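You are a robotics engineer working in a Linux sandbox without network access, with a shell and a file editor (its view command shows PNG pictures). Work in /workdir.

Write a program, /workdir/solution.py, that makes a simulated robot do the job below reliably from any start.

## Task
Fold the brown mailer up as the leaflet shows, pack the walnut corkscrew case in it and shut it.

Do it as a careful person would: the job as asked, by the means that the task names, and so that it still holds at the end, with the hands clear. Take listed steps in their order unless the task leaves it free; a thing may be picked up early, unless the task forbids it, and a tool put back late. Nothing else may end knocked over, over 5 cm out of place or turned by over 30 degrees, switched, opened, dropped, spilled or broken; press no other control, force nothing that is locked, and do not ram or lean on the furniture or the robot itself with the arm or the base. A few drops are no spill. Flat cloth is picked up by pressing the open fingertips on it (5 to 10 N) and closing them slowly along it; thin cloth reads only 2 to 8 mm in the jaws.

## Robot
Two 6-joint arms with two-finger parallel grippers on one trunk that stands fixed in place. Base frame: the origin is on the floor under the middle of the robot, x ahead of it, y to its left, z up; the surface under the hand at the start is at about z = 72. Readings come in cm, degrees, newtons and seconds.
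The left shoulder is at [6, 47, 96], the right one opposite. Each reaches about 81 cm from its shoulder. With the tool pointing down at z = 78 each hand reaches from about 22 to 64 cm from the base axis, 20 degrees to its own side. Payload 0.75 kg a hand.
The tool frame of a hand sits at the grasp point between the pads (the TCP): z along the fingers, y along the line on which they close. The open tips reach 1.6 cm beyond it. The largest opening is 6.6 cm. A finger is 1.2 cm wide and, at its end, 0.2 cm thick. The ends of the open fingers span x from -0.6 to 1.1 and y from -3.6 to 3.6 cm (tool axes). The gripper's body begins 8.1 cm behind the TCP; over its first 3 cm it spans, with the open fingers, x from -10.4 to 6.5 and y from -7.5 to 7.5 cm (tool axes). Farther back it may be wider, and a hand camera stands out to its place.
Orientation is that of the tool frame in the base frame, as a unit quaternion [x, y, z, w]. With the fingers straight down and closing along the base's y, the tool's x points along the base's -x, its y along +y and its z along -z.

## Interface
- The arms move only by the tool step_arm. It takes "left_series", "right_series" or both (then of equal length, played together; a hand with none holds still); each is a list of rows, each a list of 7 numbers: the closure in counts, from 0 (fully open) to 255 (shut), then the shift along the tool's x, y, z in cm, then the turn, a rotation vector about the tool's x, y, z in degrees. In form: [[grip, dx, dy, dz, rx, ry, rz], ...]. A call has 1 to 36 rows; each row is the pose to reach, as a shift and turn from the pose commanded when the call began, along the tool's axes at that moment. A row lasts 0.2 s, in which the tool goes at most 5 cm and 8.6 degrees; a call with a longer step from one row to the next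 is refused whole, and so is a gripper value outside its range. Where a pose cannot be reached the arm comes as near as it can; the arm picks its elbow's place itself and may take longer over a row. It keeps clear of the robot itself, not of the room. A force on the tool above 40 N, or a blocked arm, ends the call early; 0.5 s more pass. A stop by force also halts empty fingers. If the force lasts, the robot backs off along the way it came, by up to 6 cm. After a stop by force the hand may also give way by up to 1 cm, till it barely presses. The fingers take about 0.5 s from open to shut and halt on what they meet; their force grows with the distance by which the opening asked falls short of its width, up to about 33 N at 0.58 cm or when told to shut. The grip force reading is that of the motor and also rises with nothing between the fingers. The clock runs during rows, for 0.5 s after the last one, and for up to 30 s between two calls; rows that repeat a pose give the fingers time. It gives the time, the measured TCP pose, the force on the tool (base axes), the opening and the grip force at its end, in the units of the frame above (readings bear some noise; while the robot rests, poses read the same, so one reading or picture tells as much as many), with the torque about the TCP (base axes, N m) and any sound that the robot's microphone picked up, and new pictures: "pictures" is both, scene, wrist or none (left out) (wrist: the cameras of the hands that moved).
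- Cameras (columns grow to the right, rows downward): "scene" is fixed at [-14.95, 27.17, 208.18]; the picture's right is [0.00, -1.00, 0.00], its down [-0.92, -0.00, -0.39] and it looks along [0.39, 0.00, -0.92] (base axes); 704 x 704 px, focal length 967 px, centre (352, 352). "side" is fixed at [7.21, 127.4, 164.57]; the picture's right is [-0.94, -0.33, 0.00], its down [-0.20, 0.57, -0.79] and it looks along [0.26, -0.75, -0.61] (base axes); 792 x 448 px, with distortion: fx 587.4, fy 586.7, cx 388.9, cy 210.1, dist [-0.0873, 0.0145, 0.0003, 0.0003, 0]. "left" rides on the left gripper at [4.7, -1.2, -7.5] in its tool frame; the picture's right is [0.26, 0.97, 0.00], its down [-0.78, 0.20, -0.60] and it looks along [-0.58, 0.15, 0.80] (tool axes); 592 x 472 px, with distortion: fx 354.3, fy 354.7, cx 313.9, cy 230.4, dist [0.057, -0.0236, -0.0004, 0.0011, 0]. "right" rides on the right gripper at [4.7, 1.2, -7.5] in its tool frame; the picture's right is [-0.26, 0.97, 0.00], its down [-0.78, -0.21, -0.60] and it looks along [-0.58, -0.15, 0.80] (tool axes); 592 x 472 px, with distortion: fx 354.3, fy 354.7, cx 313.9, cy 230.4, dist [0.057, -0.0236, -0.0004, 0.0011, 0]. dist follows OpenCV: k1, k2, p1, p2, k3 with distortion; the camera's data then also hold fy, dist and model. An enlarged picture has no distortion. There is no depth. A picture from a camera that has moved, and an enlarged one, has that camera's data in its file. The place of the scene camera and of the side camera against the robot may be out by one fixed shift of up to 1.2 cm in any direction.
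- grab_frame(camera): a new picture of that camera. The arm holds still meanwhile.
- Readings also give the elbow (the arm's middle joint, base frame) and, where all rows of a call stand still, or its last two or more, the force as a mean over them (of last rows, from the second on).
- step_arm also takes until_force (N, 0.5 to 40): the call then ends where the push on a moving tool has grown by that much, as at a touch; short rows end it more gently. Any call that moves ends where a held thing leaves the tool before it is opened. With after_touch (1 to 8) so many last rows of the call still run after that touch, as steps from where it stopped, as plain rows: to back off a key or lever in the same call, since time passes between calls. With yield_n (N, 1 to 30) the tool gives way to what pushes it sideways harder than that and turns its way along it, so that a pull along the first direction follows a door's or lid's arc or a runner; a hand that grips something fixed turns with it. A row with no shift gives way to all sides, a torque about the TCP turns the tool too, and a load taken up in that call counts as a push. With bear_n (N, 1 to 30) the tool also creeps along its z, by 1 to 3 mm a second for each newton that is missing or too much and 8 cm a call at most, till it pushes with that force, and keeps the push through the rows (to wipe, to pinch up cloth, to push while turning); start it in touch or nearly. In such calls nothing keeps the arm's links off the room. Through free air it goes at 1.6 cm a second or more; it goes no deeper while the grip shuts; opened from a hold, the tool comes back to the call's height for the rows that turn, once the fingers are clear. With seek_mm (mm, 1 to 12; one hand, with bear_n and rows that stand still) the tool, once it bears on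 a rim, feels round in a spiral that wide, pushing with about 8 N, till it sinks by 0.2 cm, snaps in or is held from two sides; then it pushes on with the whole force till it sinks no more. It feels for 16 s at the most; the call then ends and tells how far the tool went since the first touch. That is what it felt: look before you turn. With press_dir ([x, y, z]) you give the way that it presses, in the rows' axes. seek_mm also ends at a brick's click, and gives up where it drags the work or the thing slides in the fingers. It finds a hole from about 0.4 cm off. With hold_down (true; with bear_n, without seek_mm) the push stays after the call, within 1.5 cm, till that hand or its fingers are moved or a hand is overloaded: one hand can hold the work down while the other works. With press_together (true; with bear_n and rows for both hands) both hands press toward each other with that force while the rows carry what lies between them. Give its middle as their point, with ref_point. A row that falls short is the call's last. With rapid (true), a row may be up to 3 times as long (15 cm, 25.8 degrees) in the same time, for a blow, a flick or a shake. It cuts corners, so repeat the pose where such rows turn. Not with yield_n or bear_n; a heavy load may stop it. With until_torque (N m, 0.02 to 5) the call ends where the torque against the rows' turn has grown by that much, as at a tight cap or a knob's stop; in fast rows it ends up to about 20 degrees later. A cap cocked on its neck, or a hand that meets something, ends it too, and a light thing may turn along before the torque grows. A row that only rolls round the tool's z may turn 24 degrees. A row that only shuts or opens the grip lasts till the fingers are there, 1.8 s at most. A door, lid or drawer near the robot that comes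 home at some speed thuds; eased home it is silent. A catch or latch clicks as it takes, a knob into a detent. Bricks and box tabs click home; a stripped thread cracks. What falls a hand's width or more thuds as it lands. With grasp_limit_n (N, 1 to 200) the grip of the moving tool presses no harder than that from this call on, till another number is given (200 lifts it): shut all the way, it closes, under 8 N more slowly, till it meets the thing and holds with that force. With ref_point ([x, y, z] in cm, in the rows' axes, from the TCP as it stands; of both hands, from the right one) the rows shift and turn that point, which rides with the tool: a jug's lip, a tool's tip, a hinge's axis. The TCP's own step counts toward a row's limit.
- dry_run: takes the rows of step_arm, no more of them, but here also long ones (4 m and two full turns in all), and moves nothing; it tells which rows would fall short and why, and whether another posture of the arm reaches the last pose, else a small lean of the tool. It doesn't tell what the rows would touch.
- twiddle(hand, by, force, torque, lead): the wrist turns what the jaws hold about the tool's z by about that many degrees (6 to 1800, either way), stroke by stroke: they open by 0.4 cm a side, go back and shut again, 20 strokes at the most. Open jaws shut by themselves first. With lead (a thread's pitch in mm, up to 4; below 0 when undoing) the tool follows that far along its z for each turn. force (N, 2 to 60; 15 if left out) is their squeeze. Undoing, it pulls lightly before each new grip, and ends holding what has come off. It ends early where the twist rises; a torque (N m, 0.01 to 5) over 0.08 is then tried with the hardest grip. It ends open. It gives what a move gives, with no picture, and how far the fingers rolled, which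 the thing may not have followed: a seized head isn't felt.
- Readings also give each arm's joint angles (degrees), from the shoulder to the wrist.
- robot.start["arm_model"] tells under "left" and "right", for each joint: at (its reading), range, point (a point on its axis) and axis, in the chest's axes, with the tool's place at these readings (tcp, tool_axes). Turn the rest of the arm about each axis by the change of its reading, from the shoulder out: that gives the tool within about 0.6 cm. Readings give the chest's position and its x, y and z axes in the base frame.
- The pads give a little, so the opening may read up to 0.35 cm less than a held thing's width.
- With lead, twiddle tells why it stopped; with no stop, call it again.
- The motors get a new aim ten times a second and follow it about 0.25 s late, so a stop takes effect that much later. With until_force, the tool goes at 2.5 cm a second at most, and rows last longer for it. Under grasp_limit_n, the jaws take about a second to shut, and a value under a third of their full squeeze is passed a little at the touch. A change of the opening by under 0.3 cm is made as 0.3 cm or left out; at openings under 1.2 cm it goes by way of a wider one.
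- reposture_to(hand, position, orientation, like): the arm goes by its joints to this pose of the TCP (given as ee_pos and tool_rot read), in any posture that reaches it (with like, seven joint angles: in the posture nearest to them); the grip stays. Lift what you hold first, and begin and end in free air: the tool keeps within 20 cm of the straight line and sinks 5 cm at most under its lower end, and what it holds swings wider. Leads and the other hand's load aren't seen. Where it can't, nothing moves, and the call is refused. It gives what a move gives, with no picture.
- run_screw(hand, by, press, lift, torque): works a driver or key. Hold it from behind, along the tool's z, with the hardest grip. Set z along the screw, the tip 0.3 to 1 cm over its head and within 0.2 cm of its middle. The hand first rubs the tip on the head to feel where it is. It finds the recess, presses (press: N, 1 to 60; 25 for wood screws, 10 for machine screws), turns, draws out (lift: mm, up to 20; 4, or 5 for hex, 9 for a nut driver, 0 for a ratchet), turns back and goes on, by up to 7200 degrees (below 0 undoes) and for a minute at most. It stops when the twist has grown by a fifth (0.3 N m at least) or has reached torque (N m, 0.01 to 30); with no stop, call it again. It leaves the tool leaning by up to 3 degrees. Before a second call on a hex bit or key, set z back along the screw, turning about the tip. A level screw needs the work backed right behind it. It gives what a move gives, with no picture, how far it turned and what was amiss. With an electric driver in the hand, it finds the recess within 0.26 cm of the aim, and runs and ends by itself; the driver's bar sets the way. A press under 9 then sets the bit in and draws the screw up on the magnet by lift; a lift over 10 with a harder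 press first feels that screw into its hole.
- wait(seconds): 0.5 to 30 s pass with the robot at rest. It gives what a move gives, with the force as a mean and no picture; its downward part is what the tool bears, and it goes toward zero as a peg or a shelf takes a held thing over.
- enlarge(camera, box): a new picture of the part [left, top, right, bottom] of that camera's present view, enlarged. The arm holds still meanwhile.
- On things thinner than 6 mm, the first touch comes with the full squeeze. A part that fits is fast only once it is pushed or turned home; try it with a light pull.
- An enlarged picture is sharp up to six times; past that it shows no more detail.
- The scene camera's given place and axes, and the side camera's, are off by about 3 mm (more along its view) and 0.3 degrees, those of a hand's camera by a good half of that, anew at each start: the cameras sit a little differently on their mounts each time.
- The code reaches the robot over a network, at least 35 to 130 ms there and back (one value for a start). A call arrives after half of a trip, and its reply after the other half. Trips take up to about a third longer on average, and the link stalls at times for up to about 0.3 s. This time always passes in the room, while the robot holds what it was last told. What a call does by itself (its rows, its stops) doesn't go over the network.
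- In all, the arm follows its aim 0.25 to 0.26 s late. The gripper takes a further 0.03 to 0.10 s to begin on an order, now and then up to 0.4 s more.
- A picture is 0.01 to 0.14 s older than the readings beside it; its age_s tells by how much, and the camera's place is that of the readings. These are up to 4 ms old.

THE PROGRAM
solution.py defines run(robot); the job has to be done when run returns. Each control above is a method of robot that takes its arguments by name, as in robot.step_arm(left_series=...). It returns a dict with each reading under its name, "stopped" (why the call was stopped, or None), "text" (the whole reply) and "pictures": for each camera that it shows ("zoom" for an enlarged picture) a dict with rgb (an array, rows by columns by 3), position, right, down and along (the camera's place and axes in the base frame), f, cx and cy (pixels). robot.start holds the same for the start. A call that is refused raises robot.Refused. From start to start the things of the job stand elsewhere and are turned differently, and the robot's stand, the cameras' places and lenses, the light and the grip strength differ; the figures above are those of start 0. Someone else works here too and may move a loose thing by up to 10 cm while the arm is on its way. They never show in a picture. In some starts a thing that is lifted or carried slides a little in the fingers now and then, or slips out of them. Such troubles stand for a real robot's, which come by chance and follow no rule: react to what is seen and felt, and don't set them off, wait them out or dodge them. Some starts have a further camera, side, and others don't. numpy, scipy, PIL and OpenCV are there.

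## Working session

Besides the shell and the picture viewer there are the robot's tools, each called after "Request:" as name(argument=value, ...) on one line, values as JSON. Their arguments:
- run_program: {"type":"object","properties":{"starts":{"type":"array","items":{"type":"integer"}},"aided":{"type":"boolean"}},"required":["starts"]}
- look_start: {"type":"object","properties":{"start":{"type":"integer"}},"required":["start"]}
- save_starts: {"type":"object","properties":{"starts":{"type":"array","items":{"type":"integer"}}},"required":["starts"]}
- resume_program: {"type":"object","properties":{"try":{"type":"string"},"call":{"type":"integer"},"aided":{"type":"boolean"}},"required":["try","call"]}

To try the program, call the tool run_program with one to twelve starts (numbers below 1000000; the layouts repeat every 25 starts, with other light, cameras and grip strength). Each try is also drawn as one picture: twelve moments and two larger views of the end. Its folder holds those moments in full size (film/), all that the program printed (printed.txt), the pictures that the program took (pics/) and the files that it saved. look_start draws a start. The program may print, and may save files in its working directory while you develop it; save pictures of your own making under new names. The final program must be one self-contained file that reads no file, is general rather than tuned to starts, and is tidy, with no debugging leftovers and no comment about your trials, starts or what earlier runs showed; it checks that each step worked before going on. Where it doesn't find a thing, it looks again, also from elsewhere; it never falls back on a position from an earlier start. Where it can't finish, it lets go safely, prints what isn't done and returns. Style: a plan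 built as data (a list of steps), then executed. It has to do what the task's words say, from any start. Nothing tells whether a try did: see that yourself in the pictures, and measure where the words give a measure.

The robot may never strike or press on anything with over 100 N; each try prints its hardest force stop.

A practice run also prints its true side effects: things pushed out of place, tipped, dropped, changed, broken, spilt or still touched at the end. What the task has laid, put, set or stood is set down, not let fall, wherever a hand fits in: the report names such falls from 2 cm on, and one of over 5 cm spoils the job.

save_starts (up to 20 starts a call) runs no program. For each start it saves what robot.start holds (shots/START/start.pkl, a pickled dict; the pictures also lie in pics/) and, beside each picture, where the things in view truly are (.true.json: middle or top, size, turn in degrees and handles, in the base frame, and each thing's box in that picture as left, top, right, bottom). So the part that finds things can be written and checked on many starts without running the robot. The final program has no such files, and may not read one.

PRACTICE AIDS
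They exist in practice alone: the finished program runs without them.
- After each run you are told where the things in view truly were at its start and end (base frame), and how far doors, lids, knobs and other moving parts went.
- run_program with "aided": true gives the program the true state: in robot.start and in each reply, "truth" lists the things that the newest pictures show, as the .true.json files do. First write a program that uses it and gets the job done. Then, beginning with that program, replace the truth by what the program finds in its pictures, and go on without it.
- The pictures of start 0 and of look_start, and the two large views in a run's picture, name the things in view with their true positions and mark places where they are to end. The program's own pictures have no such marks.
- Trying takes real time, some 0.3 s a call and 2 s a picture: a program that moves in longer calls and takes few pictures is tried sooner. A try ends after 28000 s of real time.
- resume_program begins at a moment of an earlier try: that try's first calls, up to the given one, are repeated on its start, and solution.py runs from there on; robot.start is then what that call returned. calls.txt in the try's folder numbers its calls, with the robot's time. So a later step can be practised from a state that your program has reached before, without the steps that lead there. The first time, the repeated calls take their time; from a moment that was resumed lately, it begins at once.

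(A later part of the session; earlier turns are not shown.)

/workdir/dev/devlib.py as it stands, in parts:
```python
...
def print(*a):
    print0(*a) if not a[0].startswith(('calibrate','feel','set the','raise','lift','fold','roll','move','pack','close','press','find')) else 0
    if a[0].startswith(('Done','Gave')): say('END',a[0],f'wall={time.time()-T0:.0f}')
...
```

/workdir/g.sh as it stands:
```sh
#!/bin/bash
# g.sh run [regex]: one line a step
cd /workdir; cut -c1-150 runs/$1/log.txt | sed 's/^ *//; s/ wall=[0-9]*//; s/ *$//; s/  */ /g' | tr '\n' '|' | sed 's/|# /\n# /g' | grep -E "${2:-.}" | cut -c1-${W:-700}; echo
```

```bash
cd /workdir; cat dev/devlib.py dev/all.py; echo ------; cat dev/e43.py; echo -----; cat dev/ed.py; echo ----; cat dev/vdata.py; ls runs | tail -30
```

```text
import pickle, time, os
np.set_printoptions(precision=2, suppress=True, linewidth=200)
def say(*a):
    open('log.txt','a').write(' '.join(str(x) for x in a)+'\n')
TNAMES={'front wall':'front','back wall':'back','lid':'lid','tuck flap':'tuck'}
for h in HANDS:
    for a,b in (('front ear','front ear'),('back ear','back ear'),('outer wall','outer'),('wall top','top'),('inner wall','inner'),('lid wing','wing')): TNAMES[f'{h} {a}']=f'{h} {b}'
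SHORT={n:(''.join(w[0] for w in n.split()) if ' ' in n else {'front':'F','back':'B'}.get(n,n)) for n in TNAMES.values()}
def truth_box(reply):
    T={t['name']:t for t in reply.get('truth') or []}
    ang={TNAMES[k[13:]]:t['now'] for k,t in T.items() if k[13:] in TNAMES}
    case=[(t['centre'],t['yaw'],t.get('tilt')) for k,t in T.items() if 'walnut' in k]
    m=T.get('brown mailer'); return (flat(*m['centre'][:2],m['yaw']) if m else None),ang,(case[0] if case else None),(m or {}).get('tilt')
def show(ang,old={}): return ' '.join(f'{SHORT[k]}={v:.0f}' for k,v in sorted(ang.items()) if k in SHORT and abs(v-old.get(k,0))>2.5)
def where(B): return f'@{B[0,3]:.1f},{B[1,3]:.1f} {yaw_of(B):.0f}' if B is not None else ''
def wsnap(rig,h,name,off,half=70):
    sg=-SIDE[h]
    right=np.array([.26*sg,.97,0]); down=np.array([-.78,.2*sg,-.6]); along=np.array([-.58,.15*sg,.8]); d=np.array(off)-[4.7,-1.2*sg,-7.5]
    u=354*(d@right)/(d@along)+314; v=354*(d@down)/(d@along)+230
    u=np.clip(u,half*1.25,592-half*1.25); v=np.clip(v,half,472-half)
    r=rig.robot.enlarge(camera=h,box=[int(u-half*1.25),int(v-half),int(u+half*1.25),int(v+half)])
    cv2.imwrite(f'{name}_w.png',r['pictures']['zoom']['rgb'][:,:,::-1]); return r
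class Counted:
    """counts the calls and remembers the last pictures' replies"""
    def __init__(s,robot,n=0): s.robot=robot; s.start=robot.start; s.Refused=robot.Refused; s.n=n; s.last={}; s._h=[]
    def __getattr__(s,name):
        def call(**k):
            s.n+=1; r=getattr(s.robot,name)(**k); s.last[name]=r; s.hist=getattr(s,'_h',[])
            s.hist.append(truth_box(r)[1]); del s.hist[:-30]
            odd=[l for l in r.get('text','').split('\n') if l.strip() and not l.startswith(('time:','left_','right_','chest ','left joints','right joints','truth','stops so far'))]
            if odd and name not in('grab_frame','enlarge') and 'pictures' not in k: say('      TXT',' | '.join(odd)[:220])
            return r
        return call
def packpic(p): return {**{k:v for k,v in p.items() if k!='rgb'},'png':cv2.imencode('.png',np.asarray(p['rgb']))[1]}
class Logged(Job):
    """the real job; the truth, where there is one, is only written to the log"""
    D=np.eye(4); n=0; tseen={}; pics={}; marks=True; forces=False; step=''; said={}
    def __init__(self,robot): Job0.__init__(self,Counted(robot)); self.scene0=robot.start['pictures']['scene']
    def go(self,hands,way,*a,**k): self.aimed=way[-1] if isinstance(way,list) else way; return Job0.go(self,hands,way,*a,**k)
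    def stroke(self,hand,way,*a,**k): self.aimed=way[-1][0]; return Job0.stroke(self,hand,way,*a,**k)
    def note(self,tag,hands=('right',),y=0):
        out=[]; f=lambda v:'('+' '.join(f'{x:.1f}' for x in v)+')'
        for hand in hands:
            a=self.rig.arms[hand]; T=inv(self.box)@a.true(); G=inv(self.box)@(self.world(hand,self.aimed) if hasattr(self,'aimed') and tag not in('off','rubbed','tilted','dragged','took','set','pulled') else a.true_at(a.goal))
            if tag!='off': out.append(f"{hand[0].upper()}{f(apply(T,TIP)-apply(G,TIP))} g{a.gap:.1f} "+(f"{(self.box[:3,:3].T@a.force).round().astype(int)}" if self.forces else f"F{np.linalg.norm(a.force):.0f}"))
        H=self.holder
        if H and H[0] not in hands:
            a=self.rig.arms[H[0]]; out.append(f"H{f(self.box[:3,:3].T@(apply(a.true(),TIP)-apply(H[1],TIP)))}"+(f"{(self.box[:3,:3].T@a.force).round().astype(int)}" if self.forces else f"F{np.linalg.norm(a.force):.0f}"))
        B,ang,case,tilt=truth_box(self.rig.reply)
        say('   ',tag,*out,show(ang,self.tseen),where(B),f't{tilt}' if tilt else '')
        if tag in self.pics: self.n+=1; wsnap(self.rig,hands[0],f'{self.n:02d}{tag}',self.pics[tag],45)
    def begin(self,name):
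        self.step=name; self.rig.take(self.rig.robot.wait(seconds=0.5)) if self.marks else 0
        say(f"# {name}  t={self.rig.reply['time']:.0f} call={self.rig.robot.n} wall={time.time()-T0:.0f}")
        if self.marks:
            d={k:v for k,v in self.__dict__.items() if k not in('rig','eyes')}
            pickle.dump((d,{h:a.__dict__ for h,a in self.rig.arms.items()},self.rig.clicks,{'camera':self.eyes.camera},self.scene0),open(f's{self.rig.robot.n}.pkl','wb'))
    def recover(self):
        import traceback; say('   FAIL',traceback.format_exc().strip().split('\n')[-1][:200]); Job0.recover(self)
    def check_case(self,within):
        case=self.case; E=self.eyes.from_hand('right',case[:3,3]); spots=np.mgrid[-5:5.1:0.25,-5:5.1:0.25,2.8:3].reshape(3,-1).T; uv=E.view.project(apply(case,spots))
        red=spots[E.view.inside(uv)&(E.view.at(E.tone,uv)>RED),:2]; say('    band',len(red)/16,red.mean(0) if len(red) else '')
        pickle.dump((packpic(self.rig.robot.last['grab_frame']['pictures']['right']),E.view.pose,case),open(f'wrist{self.rig.robot.n:03d}.pkl','wb'))
        Job0.check_case(self,within)
    def observe(self,creases):
        R=self.rig.robot; before=(self.box,dict(self.angles),self.case); seen=dict(self.seen); t=time.time(); err=None
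        try: Job0.observe(self,creases)
        except Failed as e: err=e
        full,zoom=R.last['grab_frame'],R.last.get('enlarge',R.last['grab_frame'])
        B,ang,case,tilt=truth_box(full); B2,ang2,case2,_=truth_box(zoom); ang={**ang2,**ang}; B=B if B is not None else B2; case=case or case2
        self.tseen={**self.tseen,**ang}
        if B is not None and max(self.angles.values())<5 and self.box is not None: self.D=pose(self.box[:3,3]-B[:3,3])
        pickle.dump(dict(step=self.step,creases=creases,before=before,seen=seen,after=(self.box,dict(self.angles),self.case),full=packpic(full['pictures']['scene']),zoom=packpic(list(zoom['pictures'].values())[0]),
                         box=B,D=self.D,angles=self.tseen,shown=list(ang),case=case,tilt=tilt,camera=self.eyes.camera,edge=self.edge),open(f'look{R.n:03d}.pkl','wb'))
        if err: say('    => LOOK FAILED',err); raise err
        off=''
        if B is not None:
            E=inv(self.D@B)@self.box; e=np.r_[E[:2,3],yaw_of(E)]
            off=' '.join(f'{SHORT[k]}!{v:.0f}' for k,v in ang.items() if abs(v-self.angles[k])>7)+(f' POSE!{e}' if np.any(np.abs(e)>(.3,.3,1.5)) else '')
            if case and self.case is not None and np.linalg.norm((self.D@flat(*case[0][:2],0)-self.case)[:2,3])>.5: off+=f' CASE!{case}'
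        say('    =>',show(self.angles,seen),where(self.box),off,'packed' if self.packed and before[2] is None and 'case' in self.step else '',
            'case'+where(self.case) if self.case is not None and (before[2] is None or apart(before[2],self.case)[0]>.5) else '',f'tilt{tilt}' if tilt else '')
Job0,Job,make_plan0=Job,Logged,make_plan
def make_plan(job):
    def wrapped(step):
        def act(): job.begin(step.name); step.act()
        return step._replace(act=act)
    return [wrapped(s) for s in make_plan0(job)]
T0=time.time(); run0=run; print0=print
def print(*a):
    print0(*a) if not a[0].startswith(('calibrate','feel','set the','raise','lift','fold','roll','move','pack','close','press','find')) else 0
    if a[0].startswith(('Done','Gave')): say('END',a[0],f'wall={time.time()-T0:.0f}')
def load_job(run,call,robot,cls=Logged):
    d,arms,clicks,e,scene=pickle.load(open(f'/workdir/runs/{run}/s{call}.pkl','rb'))
    for h,v in list(arms.items()): arms[h]=Arm.__new__(Arm); arms[h].__dict__.update(v)
    j=cls.__new__(cls); j.__dict__.update(d); j.rig=Rig.__new__(Rig); R=Counted(robot,call); j.rig.__dict__.update(robot=R,arms=arms,clicks=clicks,reply=robot.start)
    j.eyes=Eyes.__new__(Eyes); j.eyes.__dict__.update(e,rig=j.rig,robot=R,scene=View(scene),sights={h:[] for h in HANDS}); return j
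def finish(j):
    left=execute(j,make_plan(j)); say('LEFT',left and left.name,f"t={j.rig.reply['time']:.0f} wall={time.time()-T0:.0f}"); j.recover() if j.holder else 0
------
A,Bc=.85,-.3
def trial(self,name,seq,N=9,side=0.2,X=6):
    """seq: (corner, tilt, heading, lean, lift, up) ; the first is the catch"""
    hand='left'; B=truth_box(self.rig.reply)[0]; self.box=self.D@B
    level=tips((1.2,4.5,CARD),aim(180,37,180),x=-0.3)
    if self.holder and apart(self.holder[1],self.world('right',level))[0]>1.2: self.let_go()
    if not self.holder: self.note=lambda *a:0; self.hold('right',level,force=13)
    push=N*unit([side,1,0]); c,t,h,l,_,_=seq[0]; T=tips((X,-9.95,0),rot_y(t)@aim(h,l,90),-3.3,c); out=[]
    outside = pose(-0.8 * unit(push)) @ T
    self.swing((hand,), raised(outside, 7), OPEN); self.go((hand,), raised(outside, 0.5), 9, free=True)
    way = [(outside, OPEN, (0, 0, -5))] + [(P, OPEN, s * push - [0, 0, down]) for P, s, down in ((outside, 0.3, 3), (outside, 0.7, 3), (T, 0.7, 3), (T, 1, 3), (T, 1, 3))]
    for k,(c,t,h,l,z,up) in enumerate(seq):
        p=apply(T,(c,-3.3,1.6)); R=rot_y(t)@aim(h,l,90); T1=tips(p+(0,0,z),R,-3.3,c); u0=way[-1][2][2] if way else u0
        way+=[(blend(T,T1,s),OPEN,push+(0,0,u0+s*(up-u0))) for s in np.linspace(0,1,5 if apart(T,T1)[1]>1 or z>.3 else 3)[1:]]; T=T1; u0=up
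        self.stroke(hand,way,2.5); way=[]; e=apply(self.here(hand),TIP)-apply(T,TIP); F=truth_box(self.rig.reply)
        out.append(f"({e[0]:.1f},{e[1]:.1f},{e[2]:.1f}){F[1].get('front',0):.0f}"); ok=e[1]<1.5
        if not ok: break
    say(name,'OK ' if ok and F[1]['front']>4 else 'BAD',*out,where(truth_box(self.rig.reply)[0]))
    here=self.here(hand); self.stroke(hand,[(pose((0,-1,0))@T if ok else raised(here,1),OPEN,(0,0,0)),(pose((0,-1,3))@T,OPEN,(0,0,0))],6)
V=[('low',dict(side=.1,seq=[(A,0,81,5.5,0,-2),(Bc,20,81,5.5,0,-1),(A,20,98,6.5,0.05,1.5),(A,18,98,6.5,.5,4)])),
   ('low2',dict(side=.1,seq=[(A,0,81,5.5,0.05,0),(A,18,81,5.5,.5,2),(A,18,98,6.5,0,2),(A,18,98,6.5,.4,4)])),
   ('lowsm',dict(side=.1,N=7.5,seq=[(A,0,84,5,0,-2),(Bc,20,84,5,0,-1),(A,20,98,6.5,0.05,1.5),(A,18,98,6.5,.5,4)])),
   ('small',dict(N=7.5,seq=[(A,0,84,4.5,.8,3),(A,16,84,4.5,.16,3),(A,16,97,5.5,0,4)])),
   ('old',dict(seq=[(A,0,81,5.5,1,4),(A,16,81,5.5,.16,4),(A,16,97,5.5,0,4)]))]
def run(robot):
    s=os.getcwd().split('start')[1]; j=load_job('077_start'+s,CALL[s],robot); j.rig.robot.grab_frame(camera='scene')
    for rep in range(5):
        j.dwell(.5)
        for name,k in V[rep:]+V[:rep]:
            try: trial(j,name,X=(6,5.6,6.5,5.8,6.2)[rep],**k)
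            except Failed as e: say(name,'FAIL',str(e)[:60]); Job0.recover(j)
        j.park(); j.look()
        if not j.stands_at(flat(37.8,max(4.5,j.edge+19),-90)): j.bring(flat(37.8,max(4.5,j.edge+19),-90)); j.park(); j.look()
CALL={'48': 90, '30': 187, '34': 100, '38': 90, '28': 80, '26': 80, '42': 128}
-----
import re
class Src:
    def __init__(s,p): s.p=p; s.t=open(p).read()
    def put(s,name,text,indent='    '):
        m=re.search(r'\n'+indent+r'(@staticmethod\n'+indent+r')?def '+name+r'\(.*?(?=\n\n'+indent+r'(@staticmethod|def )|\n\n\n|\n*\Z)',s.t,re.S); assert m,name
        s.t=s.t[:m.start()]+('\n'+text.strip('\n') if text else '')+s.t[m.end():]
        s.t=s.t.replace('\n\n\n    def','\n\n    def'); return s
    def rep(s,a,b,n=1):
        assert a in s.t,a; s.t=s.t.replace(a,b) if n==0 else s.t.replace(a,b,n); return s
    def save(s): open(s.p,'w').write(s.t)
----
import pickle,glob,os,sys,time,cv2,numpy as np
src=''.join(open(f).read() for f in sorted(glob.glob('/workdir/src/[a-y]_*.py')))
exec(compile(src,'sol','exec'))
np.set_printoptions(precision=2,suppress=True,linewidth=200)
def unpack(p): return {**p,'rgb':cv2.imdecode(p['png'],-1)}
def load(f):
    d=pickle.load(open(f,'rb')); d['file']=f.split('runs/')[1][:-4]
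    for k in ('full','zoom'):
        v=View(unpack(d[k])); v.pose=d['camera']; d[k]=v
    d['true']=d['D']@d['box'] if d['box'] is not None else None
    return d
def files(pat='0[67]*'): return [f for f in sorted(glob.glob(f'/workdir/runs/{pat}/look*.pkl')) if not f.split('runs/')[1].startswith(('060','062','063','064','065','066','067','069','070','071','072','073'))]
def gam(im): return (255*(im/255.)**0.75).astype(np.uint8)
def mont(ims,cols,W,name='a'):
    ims=[cv2.resize(i,(W,W),interpolation=cv2.INTER_AREA) for i in ims]
    while len(ims)%cols: ims.append(0*ims[0])
    cv2.imwrite(f'/workdir/v/{name}.png',np.vstack([np.hstack(ims[i:i+cols]) for i in range(0,len(ims),cols)])[:,:,::-1])
def overlay(d,box,angles,col=(0,255,255),im=None):
    v=d['zoom']; im=gam(v.rgb).copy() if im is None else im
    E=Evidence(v,box[:3,3],0); _,P,T,*_=E.rims(placed_panels(box,angles),angles)
    for a,b in zip(v.project(P-.1*T),v.project(P+.1*T)): cv2.line(im,tuple(np.int32(a*16)),tuple(np.int32(b*16)),col,1,cv2.LINE_AA,4)
    return im
def tang(d): return {n:d['angles'].get(n,0.) for n in NAMES[1:]}
072_start3
073_start7
074_start11
074_start12
074_start14
074_start16
074_start20
074_start21
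074_start5
074_start8
075_start1
075_start13
075_start17
075_start23
075_start24
075_start3
075_start5
075_start9
076_start13
077_start26
077_start28
077_start30
077_start34
077_start38
077_start42
077_start48
077_start49
078_start48
079_start48
080_start30
```

```bash
cd /workdir; grep -n "=>" runs/080_start30/log.txt | cut -c1-200 | head -40; grep -n "stopped\|force" runs/080_start30/printed.txt | head -20; head -50 runs/080_start30/log.txt | cut -c1-170
```

```text
6:    =>  @39.6,4.9 -100    
7:    =>  @38.1,4.5 -92    
13:    =>  @39.3,4.7 -99    
14:    =>  @38.2,4.7 -93    
20:    =>  @39.8,5.2 -103    
21:    =>  @38.2,4.4 -90    
27:    =>  @39.5,4.6 -98    
28:    =>  @38.3,4.6 -93    
34:    =>  @40.0,5.0 -104    
35:    =>  @38.4,4.7 -92    
low OK  (-0.5,0.1,0.2)-0 (-0.3,0.1,0.1)4 (-0.1,0.1,0.0)5 (0.2,0.5,-0.3)6 @37.8,4.4 -92
low2 OK  (-0.1,0.3,0.1)-0 (0.1,0.4,-0.1)4 (0.2,0.3,-0.1)4 (0.2,0.3,-0.4)6 @38.1,4.3 -93
lowsm OK  (-0.2,0.1,0.1)0 (-0.1,0.2,0.1)4 (-0.0,0.1,0.0)5 (0.2,0.4,-0.3)7 @38.4,4.4 -95
small OK  (-0.2,0.1,-0.4)4 (-0.1,0.1,-0.4)5 (0.3,0.4,-0.5)4 @38.7,4.5 -97
old OK  (0.3,0.6,-0.2)8 (0.4,0.7,-0.3)7 (0.6,0.7,-0.2)8 @39.1,4.7 -100
    =>  @39.6,4.9 -100    
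    =>  @38.1,4.5 -92    
low2 OK  (-0.2,0.2,0.1)0 (-0.0,0.2,-0.1)4 (0.1,0.1,-0.1)4 (0.0,0.3,-0.3)6 @38.0,4.2 -93
lowsm OK  (-0.1,0.0,0.1)-0 (-0.0,0.1,0.1)4 (0.1,-0.0,0.0)4 (0.2,0.2,-0.4)6 @38.2,4.2 -94
small OK  (0.0,0.1,-0.5)2 (0.2,0.1,-0.6)3 (0.4,0.2,-0.5)5 @38.4,4.4 -95
old OK  (0.1,0.3,-0.5)6 (0.2,0.4,-0.6)6 (0.4,0.4,-0.5)7 @38.6,4.5 -97
low OK  (-0.1,0.1,0.1)-0 (0.0,0.2,0.1)4 (0.2,0.1,-0.0)4 (0.4,0.4,-0.4)5 @38.9,4.6 -98
    =>  @39.3,4.7 -99    
    =>  @38.2,4.7 -93    
lowsm OK  (-0.2,-0.0,0.1)-0 (-0.1,0.0,0.1)4 (0.0,-0.0,-0.0)4 (0.4,0.4,-0.4)5 @38.0,4.5 -95
small OK  (-0.0,0.2,-0.5)4 (0.0,0.2,-0.5)5 (0.3,0.2,-0.4)6 @38.2,4.6 -96
old OK  (0.1,0.5,-0.3)6 (0.2,0.5,-0.4)7 (0.4,0.6,-0.3)7 @38.6,4.8 -99
low OK  (-0.4,0.1,0.1)-0 (-0.2,0.2,0.1)4 (0.0,0.2,0.0)5 (0.4,0.6,-0.4)5 @39.0,4.9 -101
low2 OK  (-0.3,0.3,0.1)-0 (-0.1,0.4,-0.1)4 (0.1,0.4,-0.1)4 (0.3,0.6,-0.4)5 @39.4,5.0 -103
    =>  @39.8,5.2 -103    
    =>  @38.2,4.4 -90    
small OK  (0.0,0.1,-0.2)6 (0.1,0.1,-0.4)5 (0.4,0.2,-0.4)5 @37.9,4.2 -92
old OK  (0.3,0.3,-0.3)7 (0.3,0.4,-0.5)7 (0.5,0.4,-0.4)8 @38.2,4.2 -94
low OK  (-0.2,0.1,0.1)-0 (-0.0,0.2,0.1)4 (0.1,0.1,0.0)5 (0.4,0.6,-0.3)7 @38.6,4.3 -96
low2 OK  (-0.0,0.1,0.1)0 (0.1,0.2,-0.1)4 (0.2,0.1,-0.1)4 (0.3,0.2,-0.5)5 @38.8,4.3 -97
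lowsm OK  (-0.1,0.1,0.1)-0 (-0.0,0.1,0.1)4 (0.1,0.0,-0.0)4 (0.3,0.3,-0.5)5 @39.0,4.4 -98
    =>  @39.5,4.6 -98    
    =>  @38.3,4.6 -93    
old OK  (0.2,0.3,-0.2)8 (0.3,0.3,-0.3)8 (0.4,0.4,-0.2)9 @38.0,4.5 -95
low OK  (-0.1,0.1,0.1)-0 (0.1,0.2,0.1)4 (0.2,0.1,0.0)5 (0.5,0.6,-0.4)6 @38.5,4.5 -97
low2 OK  (-0.2,0.2,0.1)-0 (-0.0,0.3,-0.1)4 (0.1,0.2,-0.1)4 (0.2,0.3,-0.5)5 @38.8,4.6 -98
lowsm OK  (-0.4,0.2,0.4)-0 (-0.7,0.1,0.1)2 (-0.3,0.2,0.0)1 (-0.0,0.5,-0.1)6 @39.1,4.7 -101
small OK  (0.1,0.3,-0.2)6 (0.2,0.4,-0.3)6 (0.6,0.7,-0.3)5 @39.6,4.9 -104
    =>  @40.0,5.0 -104    
    =>  @38.4,4.7 -92    
```

```bash
cd /workdir; ls runs/080_start30 | head -30; grep -n -i "stop\|force" runs/080_start30/calls.txt | head -20; tail -5 runs/080_start30/calls.txt | cut -c1-200; cat runs/080_start30/printed.txt | head; grep -n -i "stop" runs/077_start30/calls.txt | cut -c1-220| head; grep -n -i "stop" runs/077_start28/calls.txt | cut -c1-220; grep -n -i "stop" runs/077_start34/calls.txt | cut -c1-220
```

```text
calls.txt
film
film.png
log.txt
look230.pkl
look239.pkl
look281.pkl
look290.pkl
look332.pkl
look341.pkl
look383.pkl
look392.pkl
look434.pkl
look443.pkl
pics
printed.txt
solution.py
439 806.9 s step_arm
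440 809.8 s step_arm
441 812.4 s step_arm
442 812.5 s grab_frame
443 812.8 s enlarge
```

```bash
cd /workdir; W=520 ./g.sh 077_start34 "front wall|ear"; echo; W=520 ./g.sh 077_start28 "raise the front|front ear"
```

```text
# move the case out of the way of the front wall t=38 call=36|band 24.1875 [-0.09 -0.05]|took R(-0.1 0.2 -0.2) g4.7 F5 @37.6,7.9 12|set R(0.3 0.4 0.5) g6.6 F2 @37.6,7.9 12|=> @37.3,7.8 12
# set the mailer square for the front wall t=56 call=50|=> @39.1,3.2 -27
# set the mailer square for the front wall t=80 call=60|=> @37.6,3.9 -67
# set the mailer square for the front wall t=102 call=70|=> @38.7,4.1 -87
# raise the front wall t=155 call=100|VAR 7 6 -0.38 18|held R(0.2 0.1 -0.2) g6.6 F16 @38.8,4.1 -87|lifted L(0.3 -0.1 -0.1) g6.6 F14 H(0.5 0.1 -0.2)F16 B=5 @38.9,3.9 -87 t5|rolled L(0.4 2.2 1.0) g6.6 F11 H(0.5 0.1 -0.2)F16 @38.9,3.8 -87|level L(0.5 2.9 1.3) g6.6 F8 H(0.4 -0.4 -0.1)F22 @38.3,4.0 -87|33 L(0.3 2.5 1.1) g6.6 F8 H(0.3 -0.5 -0.1)F22 @38.3,4.0 -87|=> @38.0,3.9 -88
# raise the front wall t=196 call=119|VAR 7 8.5 -0.38 18|held R(0.4 0.4 -0.3) g6.6 F17 @38.4,4.1 -87|lifted L(0.5 0.1 -0.2) g6.6 F14 H(0.6 0.3 -0.2)F22 B=4 @38.6,3.9 -87 t5|rolled L(0.8 -0.1 0.0) g6.6 F18 H(0.6 0.3 -0.2)F20 B=5 @38.7,3.9 -87 t5|level L(0.4 0.4 -0.2) g6.6 F16 H(0.7 0.4 -0.0)F24 F=14 @39.0,4.0 -89 t1|33 L(0.3 0.4 -0.2) g6.6 F15 H(0.7 0.4 -0.0)F23 F=25 @39.0,4.0 -90 t1|=> F=7 @38.7,3.9 -90
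# raise the front wall t=239 call=138|VAR 0 9 -0.38 12|held R(0.3 0.1 -0.1) g6.6 F14 F=9 @39.0,4.1 -90|lifted L(0.3 0.2 -0.1) g6.6 F14 H(0.5 -0.1 -0.1)F18 F=18 @39.0,3.9 -89|rolled L(0.8 0.2 0.1) g6.6 F19 H(0.5 -0.1 -0.1)F18 F=24 @39.0,3.9 -89|level L(0.8 0.2 -0.0) g6.6 F15 H(0.5 -0.1 -0.1)F18 F=24 @39.0,3.9 -89|33 L(0.8 0.6 0.2) g6.6 F13 H(0.5 -0.1 -0.1)F18 F=45 @39.0,3.9 -90|=> F=18 @38.7,3.9 -90
# raise the front wall t=281 call=157|held R(0.5 0.3 -0.2) g6.6 F19 @39.1,4.0 -90|lifted L(0.4 0.9 0.3) g6.6 F9 H(0.5 0.3 -0.2)F17 B=5 F=28 @39.1,4.0 -89 t5|rolled L(0.6 0.9 0.6) g6.6 F11 H(0.5 0.2 -0.2)F17 B=6 F=29 @39.1,4.1 -90 t6|level L(0.3 1.8 0.6) g6.6 F12 H(0.4 -0.1 -0.0)F23 F=50 @38.9,4.2 -91 t2|half L(0.2 0.8 0.0) g5.9 F11 H(0.4 -0.1 -0.0)F20 F=67 @38.9,4.3 -91 t1|over L(-0.1 -0.4 0.3) g3.1 F33 H(0.4 -0.1 -0.1)F19 F=146 lfe=-22 rfe=-22 @38.9,4.3 -91|off H(0.4 -0.1 -0.1)F22 F=93 lfe=-36 rfe=-36 @38.9,4.3 -9
# set the mailer square for the ears and side walls t=453 call=224|gripped R(-0.1 0.0 -0.1) g0.2 F15 B=87 rbe=-14 @35.4,4.5 -83|=> @38.5,2.3 -88
# fold in the left back ear t=474 call=235|gripped R(-0.0 -0.0 -0.1) g0.2 F12 B=86 rbe=-14 @39.0,2.4 -88|over L(-0.3 0.5 -0.1) g0.0 F11 H(-0.0 -0.0 -0.1)F14 B=76 lbe=161 rbe=-14 @39.0,2.4 -88|off H(-0.0 -0.0 -0.1)F15 B=76 lbe=96 rbe=-14 @38.9,2.4 -88|=> B=75 lbe=95 @38.7,2.4 -88
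# fold in the left front ear t=519 call=250|gripped R(-0.2 0.1 0.1) g0.2 F13 B=76 rbe=-14 @39.3,2.6 -87|TXT stopped in row 12 (left hand): the force on the tool passed its limit at 40 N (the readings are from after the stop); the commanded pose is|FAIL <run_path>.Failed: stopped in row 12 (left hand): the force on the tool passed its limit at 40 N (the readings are from after the stop); the c|=> lfe=-38 @42.4,-0.1 -91
# set the mailer square for the ears and side walls t=554 call=266|gripped R(0.2 -0.0 -0.7) g0.2 F9 B=76 rbe=-14 @42.8,0.0 -91|=> @38.2,2.3 -88
# fold in the left front ear t=574 call=277|gripped R(-0.0 -0.1 -0.3) g0.2 F9 B=76 rbe=-14 @38.7,2.4 -88|over L(0.2 -1.0 -0.7) g3.7 F10 H(0.0 -0.1 -0.3)F12 B=76 lfe=-28 rbe=-14 @38.6,2.4 -88|off H(0.0 -0.1 -0.3)F11 B=76 lfe=-28 rbe=-14 @38.6,2.4 -88|=> lfe=-28 @38.3,2.3 -87
# fold in the left front ear t=616 call=292|gripped R(-0.0 -0.1 0.1) g0.2 F12 B=76 rbe=-14 @38.7,2.3 -87|TXT stopped in row 8 (left hand): the force on the tool passed its limit at 40 N (the readings are from after the stop); the commanded pose is n|FAIL <run_path>.Failed: stopped in row 8 (left hand): the force on the tool passed its limit at 40 N (the readings are from after the stop); the co|=> lfe=-31 @40.6,0.6 -91
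# set the mailer square for the ears and side walls t=651 call=308|gripped R(-0.1 0.1 0.0) g0.2 F13 B=76 rbe=-14 @41.3,0.6 -91|=> @38.5,2.1 -89
# fold in the left front ear t=672 call=319|gripped R(-0.1 -0.0 -0.2) g0.2 F12 B=76 rbe=-14 @39.1,2.2 -89|TXT stopped in row 5 (left hand): the force on the tool passed its limit at 40 N (the readings are from after the stop); the commanded pose is n|FAIL <run_path>.Failed: stopped in row 5 (left hand): the force on the tool passed its limit at 40 N (the readings are from after the stop); the co|=> lfe=-38 @39.9,1.2 -89
# set the mailer square for the ears and side walls t=706 call=335|gripped R(0.0 0.2 -0.2) g0.2 F16 B=77 rbe=-14 @40.7,1.3 -89|=> @38.4,2.2 -89|FAIL <run_path>.Failed: could not fold in the left front ear|END Gave up: could not fold in the left front ear. Not done: folding the mailer up, packing the case and shutting the mailer.|


# raise the front wall t=104 call=80|VAR 7 6 -0.38 18|held R(0.5 0.3 -0.2) g6.5 F20 @37.1,5.1 -86|lifted L(0.2 0.0 -0.2) g6.6 F12 H(0.5 0.3 -0.2)F19 B=4 @37.1,5.1 -86 t4|rolled L(0.3 1.9 0.6) g6.6 F5 H(0.5 0.3 -0.2)F20 @37.1,5.1 -86|level L(0.5 2.7 1.1) g6.6 F9 H(0.3 -0.0 -0.1)F22 @36.8,5.3 -86|33 L(0.3 2.4 0.8) g6.6 F9 H(0.3 -0.0 -0.1)F20 @36.8,5.3 -86|=> @36.9,4.5 -86
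# raise the front wall t=145 call=99|VAR 7 8.5 -0.38 18|held R(0.4 0.2 -0.2) g6.5 F17 @36.9,5.4 -86|lifted L(0.2 0.1 -0.2) g6.6 F14 H(0.4 0.0 -0.2)F17 B=4 @37.1,5.2 -85 t5|rolled L(0.7 -0.0 0.2) g6.6 F17 H(0.4 0.0 -0.2)F16 B=7 @37.1,5.3 -86 t7|level L(0.4 0.5 0.1) g6.6 F15 H(0.4 0.1 -0.0)F23 F=21 @37.3,5.4 -87 t1|33 L(0.3 0.5 0.1) g6.6 F14 H(0.4 0.1 -0.1)F20 F=33 @37.3,5.4 -87 t1|=> F=11 @37.4,4.6 -87
# raise the front wall t=187 call=118|held R(0.5 0.3 -0.2) g6.5 F18 F=13 @37.5,5.6 -87|lifted L(0.3 0.5 0.2) g6.6 F11 H(0.5 0.2 -0.2)F19 B=5 F=18 @37.5,5.5 -87 t5|rolled L(0.9 0.6 0.5) g6.6 F13 H(0.5 0.2 -0.2)F19 B=6 F=22 @37.5,5.5 -87 t7|level L(0.6 1.6 0.6) g6.6 F13 H(0.4 -0.1 -0.0)F24 F=47 @37.4,5.8 -88 t1|half L(0.3 0.8 0.3) g5.9 F11 H(0.4 -0.2 -0.0)F19 F=66 @37.4,5.9 -89 t1|over L(0.4 0.1 0.6) g2.9 F25 H(0.4 -0.2 -0.1)F27 F=144 lfe=-16 rfe=-16 @37.4,5.9 -89|off H(0.4 -0.2 -0.1)F24 F=89 lfe=-20 rfe=-20 @37.4,5.
# fold in the left front ear t=420 call=211|gripped R(-0.3 -0.1 0.1) g0.2 F12 B=74 rbe=-14 @37.5,2.9 -87|TXT stopped in row 4 (left hand): the force on the tool passed its limit at 41 N (the readings are from after the stop); the commanded pose is n|FAIL <run_path>.Failed: stopped in row 4 (left hand): the force on the tool passed its limit at 41 N (the readings are from after the stop); the co|=> lfe=-16 @38.4,1.6 -87
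# fold in the left front ear t=452 call=226|gripped R(0.2 -0.5 -0.9) g0.2 F11 B=74 rbe=-14 @37.6,2.5 -86|TXT stopped in row 4 (left hand): the force on the tool passed its limit at 41 N (the readings are from after the stop); the commanded pose is n|FAIL <run_path>.Failed: stopped in row 4 (left hand): the force on the tool passed its limit at 41 N (the readings are from after the stop); the co|=> @38.6,1.1 -86
# fold in the left front ear t=504 call=252|gripped R(-0.1 0.1 0.0) g0.2 F14 B=75 rbe=-14 @37.7,3.3 -88|over L(0.3 -0.3 -0.1) g3.7 F10 H(0.1 0.1 -0.0)F16 B=75 lfe=156 rbe=-14 @37.6,3.2 -88|off H(0.1 0.1 -0.0)F16 B=75 lfe=92 rbe=-14 @37.7,3.2 -87|=> lfe=91 @37.8,2.5 -87
# fold in the right front ear t=587 call=282|gripped L(0.2 0.2 0.1) g0.2 F13 B=78 rbe=88 @38.2,3.5 -87|over R(-0.2 -0.6 -0.1) g3.7 F10 H(0.0 0.1 0.1)F16 B=78 rbe=88 rfe=172 @38.1,3.6 -87|off H(-0.0 0.1 0.1)F14 B=78 rbe=88 rfe=102 @38.1,3.7 -87|=> rfe=102 @38.2,2.9 -87
```

```bash
cd /workdir; sed -n '209,242p' runs/077_start28/calls.txt | tr '\n' '|'; echo; sed -n '250,266p' runs/077_start34/calls.txt | tr '\n' '|'; echo; W=900 ./g.sh 077_start28 "square for the ears|left back ear|raise the back"; cat dev/off1.py
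```

```text
209 415.5 s grab_frame|210 415.8 s enlarge|211 419.5 s wait|212 423.9 s step_arm|213 425.1 s step_arm|214 426.4 s step_arm|215 427.6 s step_arm|216 432.2 s step_arm|217 433.8 s step_arm|218 436.2 s step_arm|219 438.6 s step_arm|220 442.7 s step_arm|221 446.7 s step_arm|222 447.5 s reposture_to|223 448.3 s reposture_to|224 448.3 s grab_frame|225 448.5 s enlarge|226 452.1 s wait|227 456.4 s step_arm|228 457.6 s step_arm|229 459.0 s step_arm|230 460.1 s step_arm|231 464.7 s step_arm|232 466.4 s step_arm|233 468.9 s step_arm|234 471.3 s step_arm|235 475.4 s step_arm|236 479.6 s step_arm|237 480.4 s reposture_to|238 481.2 s reposture_to|239 481.2 s grab_frame|240 481.4 s enlarge|241 483.6 s wait|242 488.2 s step_arm|
250 519.0 s wait|251 523.2 s step_arm|252 524.4 s step_arm|253 525.8 s step_arm|254 527.0 s step_arm|255 531.5 s step_arm|256 532.9 s step_arm|257 535.8 s step_arm|258 538.4 s step_arm|259 540.8 s step_arm|260 544.8 s step_arm|261 548.9 s step_arm|262 549.7 s reposture_to|263 550.5 s reposture_to|264 550.6 s grab_frame|265 550.8 s enlarge|266 554.0 s wait|
# raise the back wall t=316 call=169|held R(0.2 -0.1 -0.1) g6.6 F20 B=37 @34.3,5.2 -83|upright L(-0.0 -0.1 -0.0) g0.0 F15 H(0.2 -0.1 -0.1)F24 B=113 lid=8 @34.3,5.2 -83|over L(0.7 -0.8 1.2) g0.0 F23 H(0.2 -0.1 -0.1)F26 B=142 lbe=-10 lid=21 rbe=-10 @34.3,5.2 -83|off H(0.1 -0.1 -0.1)F24 B=88 F=85 lbe=-14 lid=8 rbe=-14 @34.2,5.2 -82|=> B=88 lbe=-13 lid=9 rbe=-13 @34.2,4.4 -83
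# set the mailer square for the ears and side walls t=359 call=185|gripped R(-0.2 -0.0 0.1) g0.2 F13 B=87 rbe=-14 @34.0,5.1 -82|=> @38.0,2.2 -89
# fold in the left back ear t=379 call=196|gripped R(-0.1 0.0 -0.1) g0.2 F12 B=86 rbe=-14 @37.9,3.0 -88|over L(-0.3 0.5 0.1) g0.0 F10 H(0.1 -0.1 -0.1)F13 B=74 lbe=158 rbe=-14 @37.8,2.8 -88|off H(0.1 -0.0 -0.1)F14 B=74 lbe=95 rbe=-14 @37.8,2.7 -88|=> B=73 lbe=94 @37.9,2.0 -88
# set the mailer square for the ears and side walls t=484 call=241|gripped R(-0.2 -0.3 -0.2) g0.2 F13 B=75 rbe=-14 @38.1,2.0 -85|=> @37.8,2.5 -89
# set the mailer square for the ears and side walls t=753 call=349|gripped R(0.1 0.1 0.0) g0.2 F17 B=89 rbe=89 rfe=89 ri=99 ro=90 rt=80 @39.3,4.2 -86 t1|=> @37.7,2.6 -88

import sys,pickle,glob,types,os
os.chdir('/tmp')
exec(''.join(open(f).read() for f in sorted(glob.glob('/workdir/src/[a-y]_*.py')))+open('/workdir/dev/devlib.py').read())
class Fake:
    Refused=ZeroDivisionError; start=pickle.load(open('/workdir/shots/13/start.pkl','rb'))
j=load_job(sys.argv[1],int(sys.argv[2]),Fake(),Job0)
def play(rig,paths,gaps=None,free=False,**o):
    rows=rig.rows(paths,gaps if isinstance(gaps,dict) else dict.fromkeys(paths,gaps))
    if len(paths)>1:
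        print0('call',len(rows))
        for r,q,ql in zip(rows,paths['right'],paths['left']):
            L,R=[apply(r[h][0],hand_points(r[h][1])) for h in HANDS]; a=rig.arms['right']
            print0('  ',q,'bound',a.bounds()[0][2].round(1),'hh',cKDTree(L).query(R)[0].min().round(1),ql.round(0))
    for h in paths:
        a=rig.arms[h]; a.commanded=rows[-1][h][0]; a.q=a.goal.copy(); a.read=a.forward(a.q); a.gap=a.opening
Rig.play=play; j.dwell=lambda s:0
j.raise_front('left')
```

```bash
cd /workdir; for r in runs/07[457]_*; do echo -n "$(basename $r): "; grep "^# " $r/log.txt | sed 's/^# //; s/  t=.*//' | grep -v "calibrate\|square\|feel" | sort | uniq -c | awk '$1>1{$1=$1; printf "%s; ", $0}'; grep END $r/log.txt | cut -c1-60; echo; done | grep -v '^$'; cat dev/vdetail.py; cat dev/vseq.py
```

```text
074_start11: 
074_start12: 2 raise the front wall; 
074_start14: 2 pack the case; 2 raise the front wall; 
074_start16: 
074_start20: 
074_start21: 
074_start5: 
074_start8: 
075_start1: 2 raise the front wall; 
075_start13: 2 move the case out of the way of the front wall; 
075_start17: 2 move the case out of the way of the front wall; 
075_start23: 2 move the case out of the way of the front wall; 2 raise the front wall; 
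075_start24: 2 move the case out of the way of the front wall; 
075_start3: 
075_start5: 
075_start9: 2 move the case out of the way of the front wall; 3 raise the front wall; 
077_start26: 3 raise the front wall; END Done: the case is in the mailer and the mailer is shut. 
077_start28: 3 fold in the left front ear; 3 raise the front wall; END Done: the case is in the mailer and the mailer is shut. 
077_start30: 2 raise the back wall; 7 raise the front wall; END Gave up: the mailer is not in sight as it should be. Not
077_start34: 4 fold in the left front ear; 4 raise the front wall; END Gave up: could not fold in the left front ear. Not done:
077_start38: 2 move the case out of the way of the front wall; 4 raise the front wall; END Done: the case is in the mailer and the mailer is shut. 
077_start42: 2 move the case out of the way of the front wall; 3 raise the front wall; END Done: the case is in the mailer and the mailer is shut. 
077_start48: 4 close the lid; 2 move the case out of the way of the front wall; 8 raise the front wall; END Gave up: could not close the lid. Not done: shutting the
077_start49: END Gave up: the flat mailer is not in sight. Not done: fold
exec(open('/workdir/dev/vdata.py').read())
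def detail(Z,B,A):
    P=placed_panels(B,A); pan,*L,w=Z.rims(P,A); uv,ac,ln=Z.lines(*L); e=Z.support(uv,ac,np.array([-.09,0,.09])).mean(1); c=w*ln/Z.crowding(uv,ac,ln)
    im=cv2.resize(gam(Z.view.rgb),None,fx=2,fy=2,interpolation=cv2.INTER_CUBIC)
    for p,x in zip(uv,e): cv2.circle(im,tuple(np.int32(2*p+.5)),2,(0,255,0) if x>.6 else (255,255,0) if x>.3 else (255,0,0),-1)
    print({''.join(k[0] for k in NAMES[i].split()) if ' ' in NAMES[i] else NAMES[i]:int(round(c[pan==i]@(e[pan==i]-.3))) for i in set(pan)},'area',round(4*(Z.small*Z.cover(P)).sum()/Z.scale**2))
    return im
if __name__=='__main__':
  ims=[]
  for f in ('077_start30/look377','077_start42/look396'):
    d=load(f'/workdir/runs/{f}.pkl'); B,A,_=d['after']; b,h,_=d['before']
    W=Evidence(d['full'],b[:3,3]); Z=Evidence(d['zoom'],b[:3,3],W.table); T={**h,**{n:d['angles'][n] for n in d['shown']}}
    s=Z.refine(d['true'],T,list(d['creases']),(.25,.15)); ims+=[detail(Z,B,A),detail(Z,*s)]
  print({k:round(v) for k,v in A.items()}); print({k:round(v) for k,v in d['angles'].items()})
  cv2.imwrite('/workdir/v/a.png',np.hstack([i[400:,330:1130] for i in ims[2:]])[:,:,::-1])
exec(open('/workdir/dev/vdata.py').read())
SH={n:(''.join(w[0] for w in n.split()) if ' ' in n else {'front':'F','back':'B'}.get(n,n)) for n in NAMES}
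def live(angles,creases):
    return [c for c in NAMES if c in creases or (c in('back','lid') and angles['back']>20 and angles['left outer']<80) or (c=='lid' and angles['back']>20)]
def look(d,box,guesses,creases):
    tone=tone_round(d['full'],box[:3,3]); F=Evidence(d['full'],tone,box[:3,3]); Z=Evidence(d['zoom'],tone,box[:3,3])
    starts=[(F.search(box,a)[1],a) for a in guesses]
    starts+=[(box,a) for B,a in starts if np.any(np.array(apart(B,box))>(0.5,2))]
    B,A=max((Z.read(B,a,guesses[0],creases) for B,a in starts),key=lambda r:Z.merit(*r,guesses[0]))
    return (Z.score(B,A),B,A),Z
def one_run(run):
    out=[]; job=None; seen={n:0. for n in NAMES[1:]}; box=None
    for f in files(run):
        d=load(f); b,h,_=d['before']
        hoped=dict(seen)
        if job is not None:
            hoped.update({n:h[n] for n in NAMES[1:] if h[n]!=job[n]})
            if np.any(np.array(apart(b,tb))>(.6,1)): box=b
        if max(h.values())>80 and job is None: hoped={n:h[n] for n in NAMES[1:]}; seen=dict(hoped); box=b
        st=d['step']; failed=all(hoped[c]==seen[c] for c in d['creases'])
        if not failed:
            if st=='raise the front wall': hoped.update({'left front ear':-15,'right front ear':-15})
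            if st=='raise the back wall': hoped.update({'left back ear':-13,'right back ear':-13,'lid':9})
            if st=='fold the tuck flap': hoped['lid']=7
            if st=='raise the right outer wall': hoped['front']=89
            if ' ear' in st and 'fold' in st: hoped[d['creases'][0]]=96
            if 'roll in' in st:
                s=st.split()[3]
                hoped.update({s+' outer':90,s+' top':82,s+' inner':97,s+' front ear':90,s+' back ear':90} if d['angles'][s+' inner']>85 else {s+' outer':46,s+' top':42,s+' inner':68})
        job={**h,**{n:d['angles'][n] for n in d['shown']}}; tb=d['true'] if d['true'] is not None else b
        if max(hoped.values())<5 and not d['creases']: box=d['true']; continue
        cre=live(hoped,d['creases'])
        guesses=[hoped]+([seen] if max(abs(seen[n]-hoped[n]) for n in seen)>15 else [])
        t=time.time(); (s,box,seen),Z=look(d,box,guesses,cre)
        E=inv(d['true'])@box; cov=Z.cover(placed_panels(box,seen))
        out.append(dict(file=d['file'],step=st,s=s,st=Z.score(d['true'],{**seen,**{n:d['angles'][n] for n in d['shown']}}),B=box,A=seen,e=(np.r_[E[:2,3],yaw_of(E)],{n:seen[n]-d['angles'][n] for n in d['shown']}),t=time.time()-t,true=tang(d),q=(Z.small[cov>0]<0).mean()))
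    return out
def bad(r,thr,skip=()): return {SH[n]:(round(r['true'][n]),round(r['A'][n])) for n,e in r['e'][1].items() if abs(e)>thr and n not in skip}
def key(r): return r['file'][:3]+r['file'][9:].replace('/look',':')
if __name__=='__main__':
    from multiprocessing import Pool
    cv2.setNumThreads(1)
    runs=sorted({f.split('/')[3] for f in files(sys.argv[1])})
    with Pool(2) as p: R=sum(p.map(one_run,runs,1),[])
    pickle.dump(R,open('/workdir/v/R.pkl','wb'))
    print(len(R),'time',np.mean([r['t'] for r in R]),'q',np.percentile([r['q'] for r in R],[50,90,99,100]))
    e=np.array([r['e'][0] for r in R]); print('pose med',np.median(e,0),'90%',np.percentile(np.abs(e),90,0),'max',np.abs(e).max(0))
    for n in NAMES[1:]:
        v=np.array([r['e'][1][n] for r in R if n in r['e'][1] and abs(r['true'][n])>3]); print(SH[n],len(v),np.median(v).round(1),np.percentile(np.abs(v),[90,100]).round(0),end=' | ')
    print(); last={}
    for i,r in enumerate(R):
        b=bad(r,float(sys.argv[2])); off=np.any(np.abs(r['e'][0])>(.3,.3,1.5))
        if set(b)-set(last) or off: print(i,key(r),r['step'][:24],b,f"{r['s']-r['st']:.0f}",r['e'][0] if off else '')
        last=b
```

```bash
cd /workdir; cat runs/07[4-7]_*/log.txt | grep -o "gripped [RL]([^)]*) g[0-9.]*" | awk '{print $NF}' | sort | uniq -c; cat runs/07[4-7]_*/log.txt | grep -o "gripped [RL]([^)]*)" | sed 's/gripped .(//; s/)//' | python3 -c "
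import sys,numpy as np
a=np.loadtxt(sys.stdin); print(len(a),np.percentile(np.abs(a),[50,95,99,100],0))"; cat runs/07[4-7]_*/log.txt | grep -o "held [RL]([^)]*)" | sed 's/held .(//; s/)//' | python3 -c "
import sys,numpy as np
a=np.loadtxt(sys.stdin); print(len(a),np.percentile(np.abs(a),[50,95,99,100],0))"; grep -h "gripped.*g0\.[^2]\|gripped.*g[1-9]" runs/07[4-7]_*/log.txt | cut -c1-120; grep -h " rolled L" runs/07[4-7]_*/log.txt | grep -v "B=.*lid\|lid=" | cut -c5-75 | awk '{print $2,$3,$4,$0 ~ /F=/ ? "up" : ""}' | tr '\n' ';' | cut -c1-2500
```

```text
      2 g0.0
    212 g0.2
214 [[0.1   0.1   0.1  ]
 [0.235 0.3   0.3  ]
 [0.3   0.5   0.874]
 [1.4   1.2   2.9  ]]
154 [[0.3   0.1   0.1  ]
 [0.5   0.3   0.3  ]
 [0.6   0.4   0.547]
 [0.7   0.4   0.7  ]]
    gripped R(-1.4 1.2 2.9) g0.0 F39 B=93 lid=86 rbe=-14 ro=3 tuck=-4 @36.2,5.9 -86 t7
    gripped R(1.3 -0.7 -2.2) g0.0 F6 B=93 lfe=-8 lid=48 rbe=-14 rfe=-1 @43.5,5.9 -84 t88
L(-0.2 0.4 -0.3) up;L(-0.3 3.5 1.0) ;L(-0.2 0.1 -0.5) up;L(-0.3 2.9 0.8) ;L(-0.1 0.1 -0.3) up;L(-0.3 0.5 -0.3) up;L(-0.3 0.3 -0.4) up;L(-0.4 0.3 -0.5) up;L(-0.5 0.4 -0.4) up;L(-0.6 3.3 0.9) ;L(-0.5 0.6 -0.5) up;L(-0.3 0.5 -0.4) up;L(-0.6 0.5 -0.6) up;L(-0.6 3.5 1.0) ;L(-0.7 3.5 0.9) ;L(-0.4 0.5 -0.3) up;L(-0.4 0.4 -0.5) up;L(-0.7 3.5 0.9) ;L(-0.6 3.5 0.9) ;L(-0.6 3.1 1.0) ;L(-0.3 0.2 -0.3) up;L(-0.4 0.4 -0.5) up;L(0.4 -0.0 -0.0) ;L(0.8 0.2 0.2) up;L(0.8 1.0 0.8) up;L(0.3 1.9 0.6) ;L(0.7 -0.0 0.2) ;L(0.9 0.6 0.5) up;L(0.4 1.8 0.7) ;L(0.5 2.7 1.2) ;L(0.7 2.8 1.3) ;L(0.4 1.8 0.7) ;L(0.5 2.4 1.0) ;L(0.4 2.9 1.2) ;L(0.5 -0.2 -0.0) ;L(0.4 2.2 1.0) ;L(0.8 -0.1 0.0) ;L(0.8 0.2 0.1) up;L(0.6 0.9 0.6) up;L(0.4 1.9 0.8) ;L(0.7 -0.1 0.1) ;L(1.0 0.5 0.4) up;L(0.8 1.2 0.7) up;L(0.2 -0.0 -0.1) ;L(0.4 0.2 -0.0) up;L(0.6 1.0 0.6) up;L(0.5 2.1 0.9) ;L(0.4 3.0 1.2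) ;L(0.5 2.9 1.1) ;L(0.3 1.7 0.3) ;L(0.6 2.8 1.1) ;L(0.4 2.7 1.1) ;L(0.2 1.8 0.6) ;L(0.5 -0.1 -0.1) ;
```

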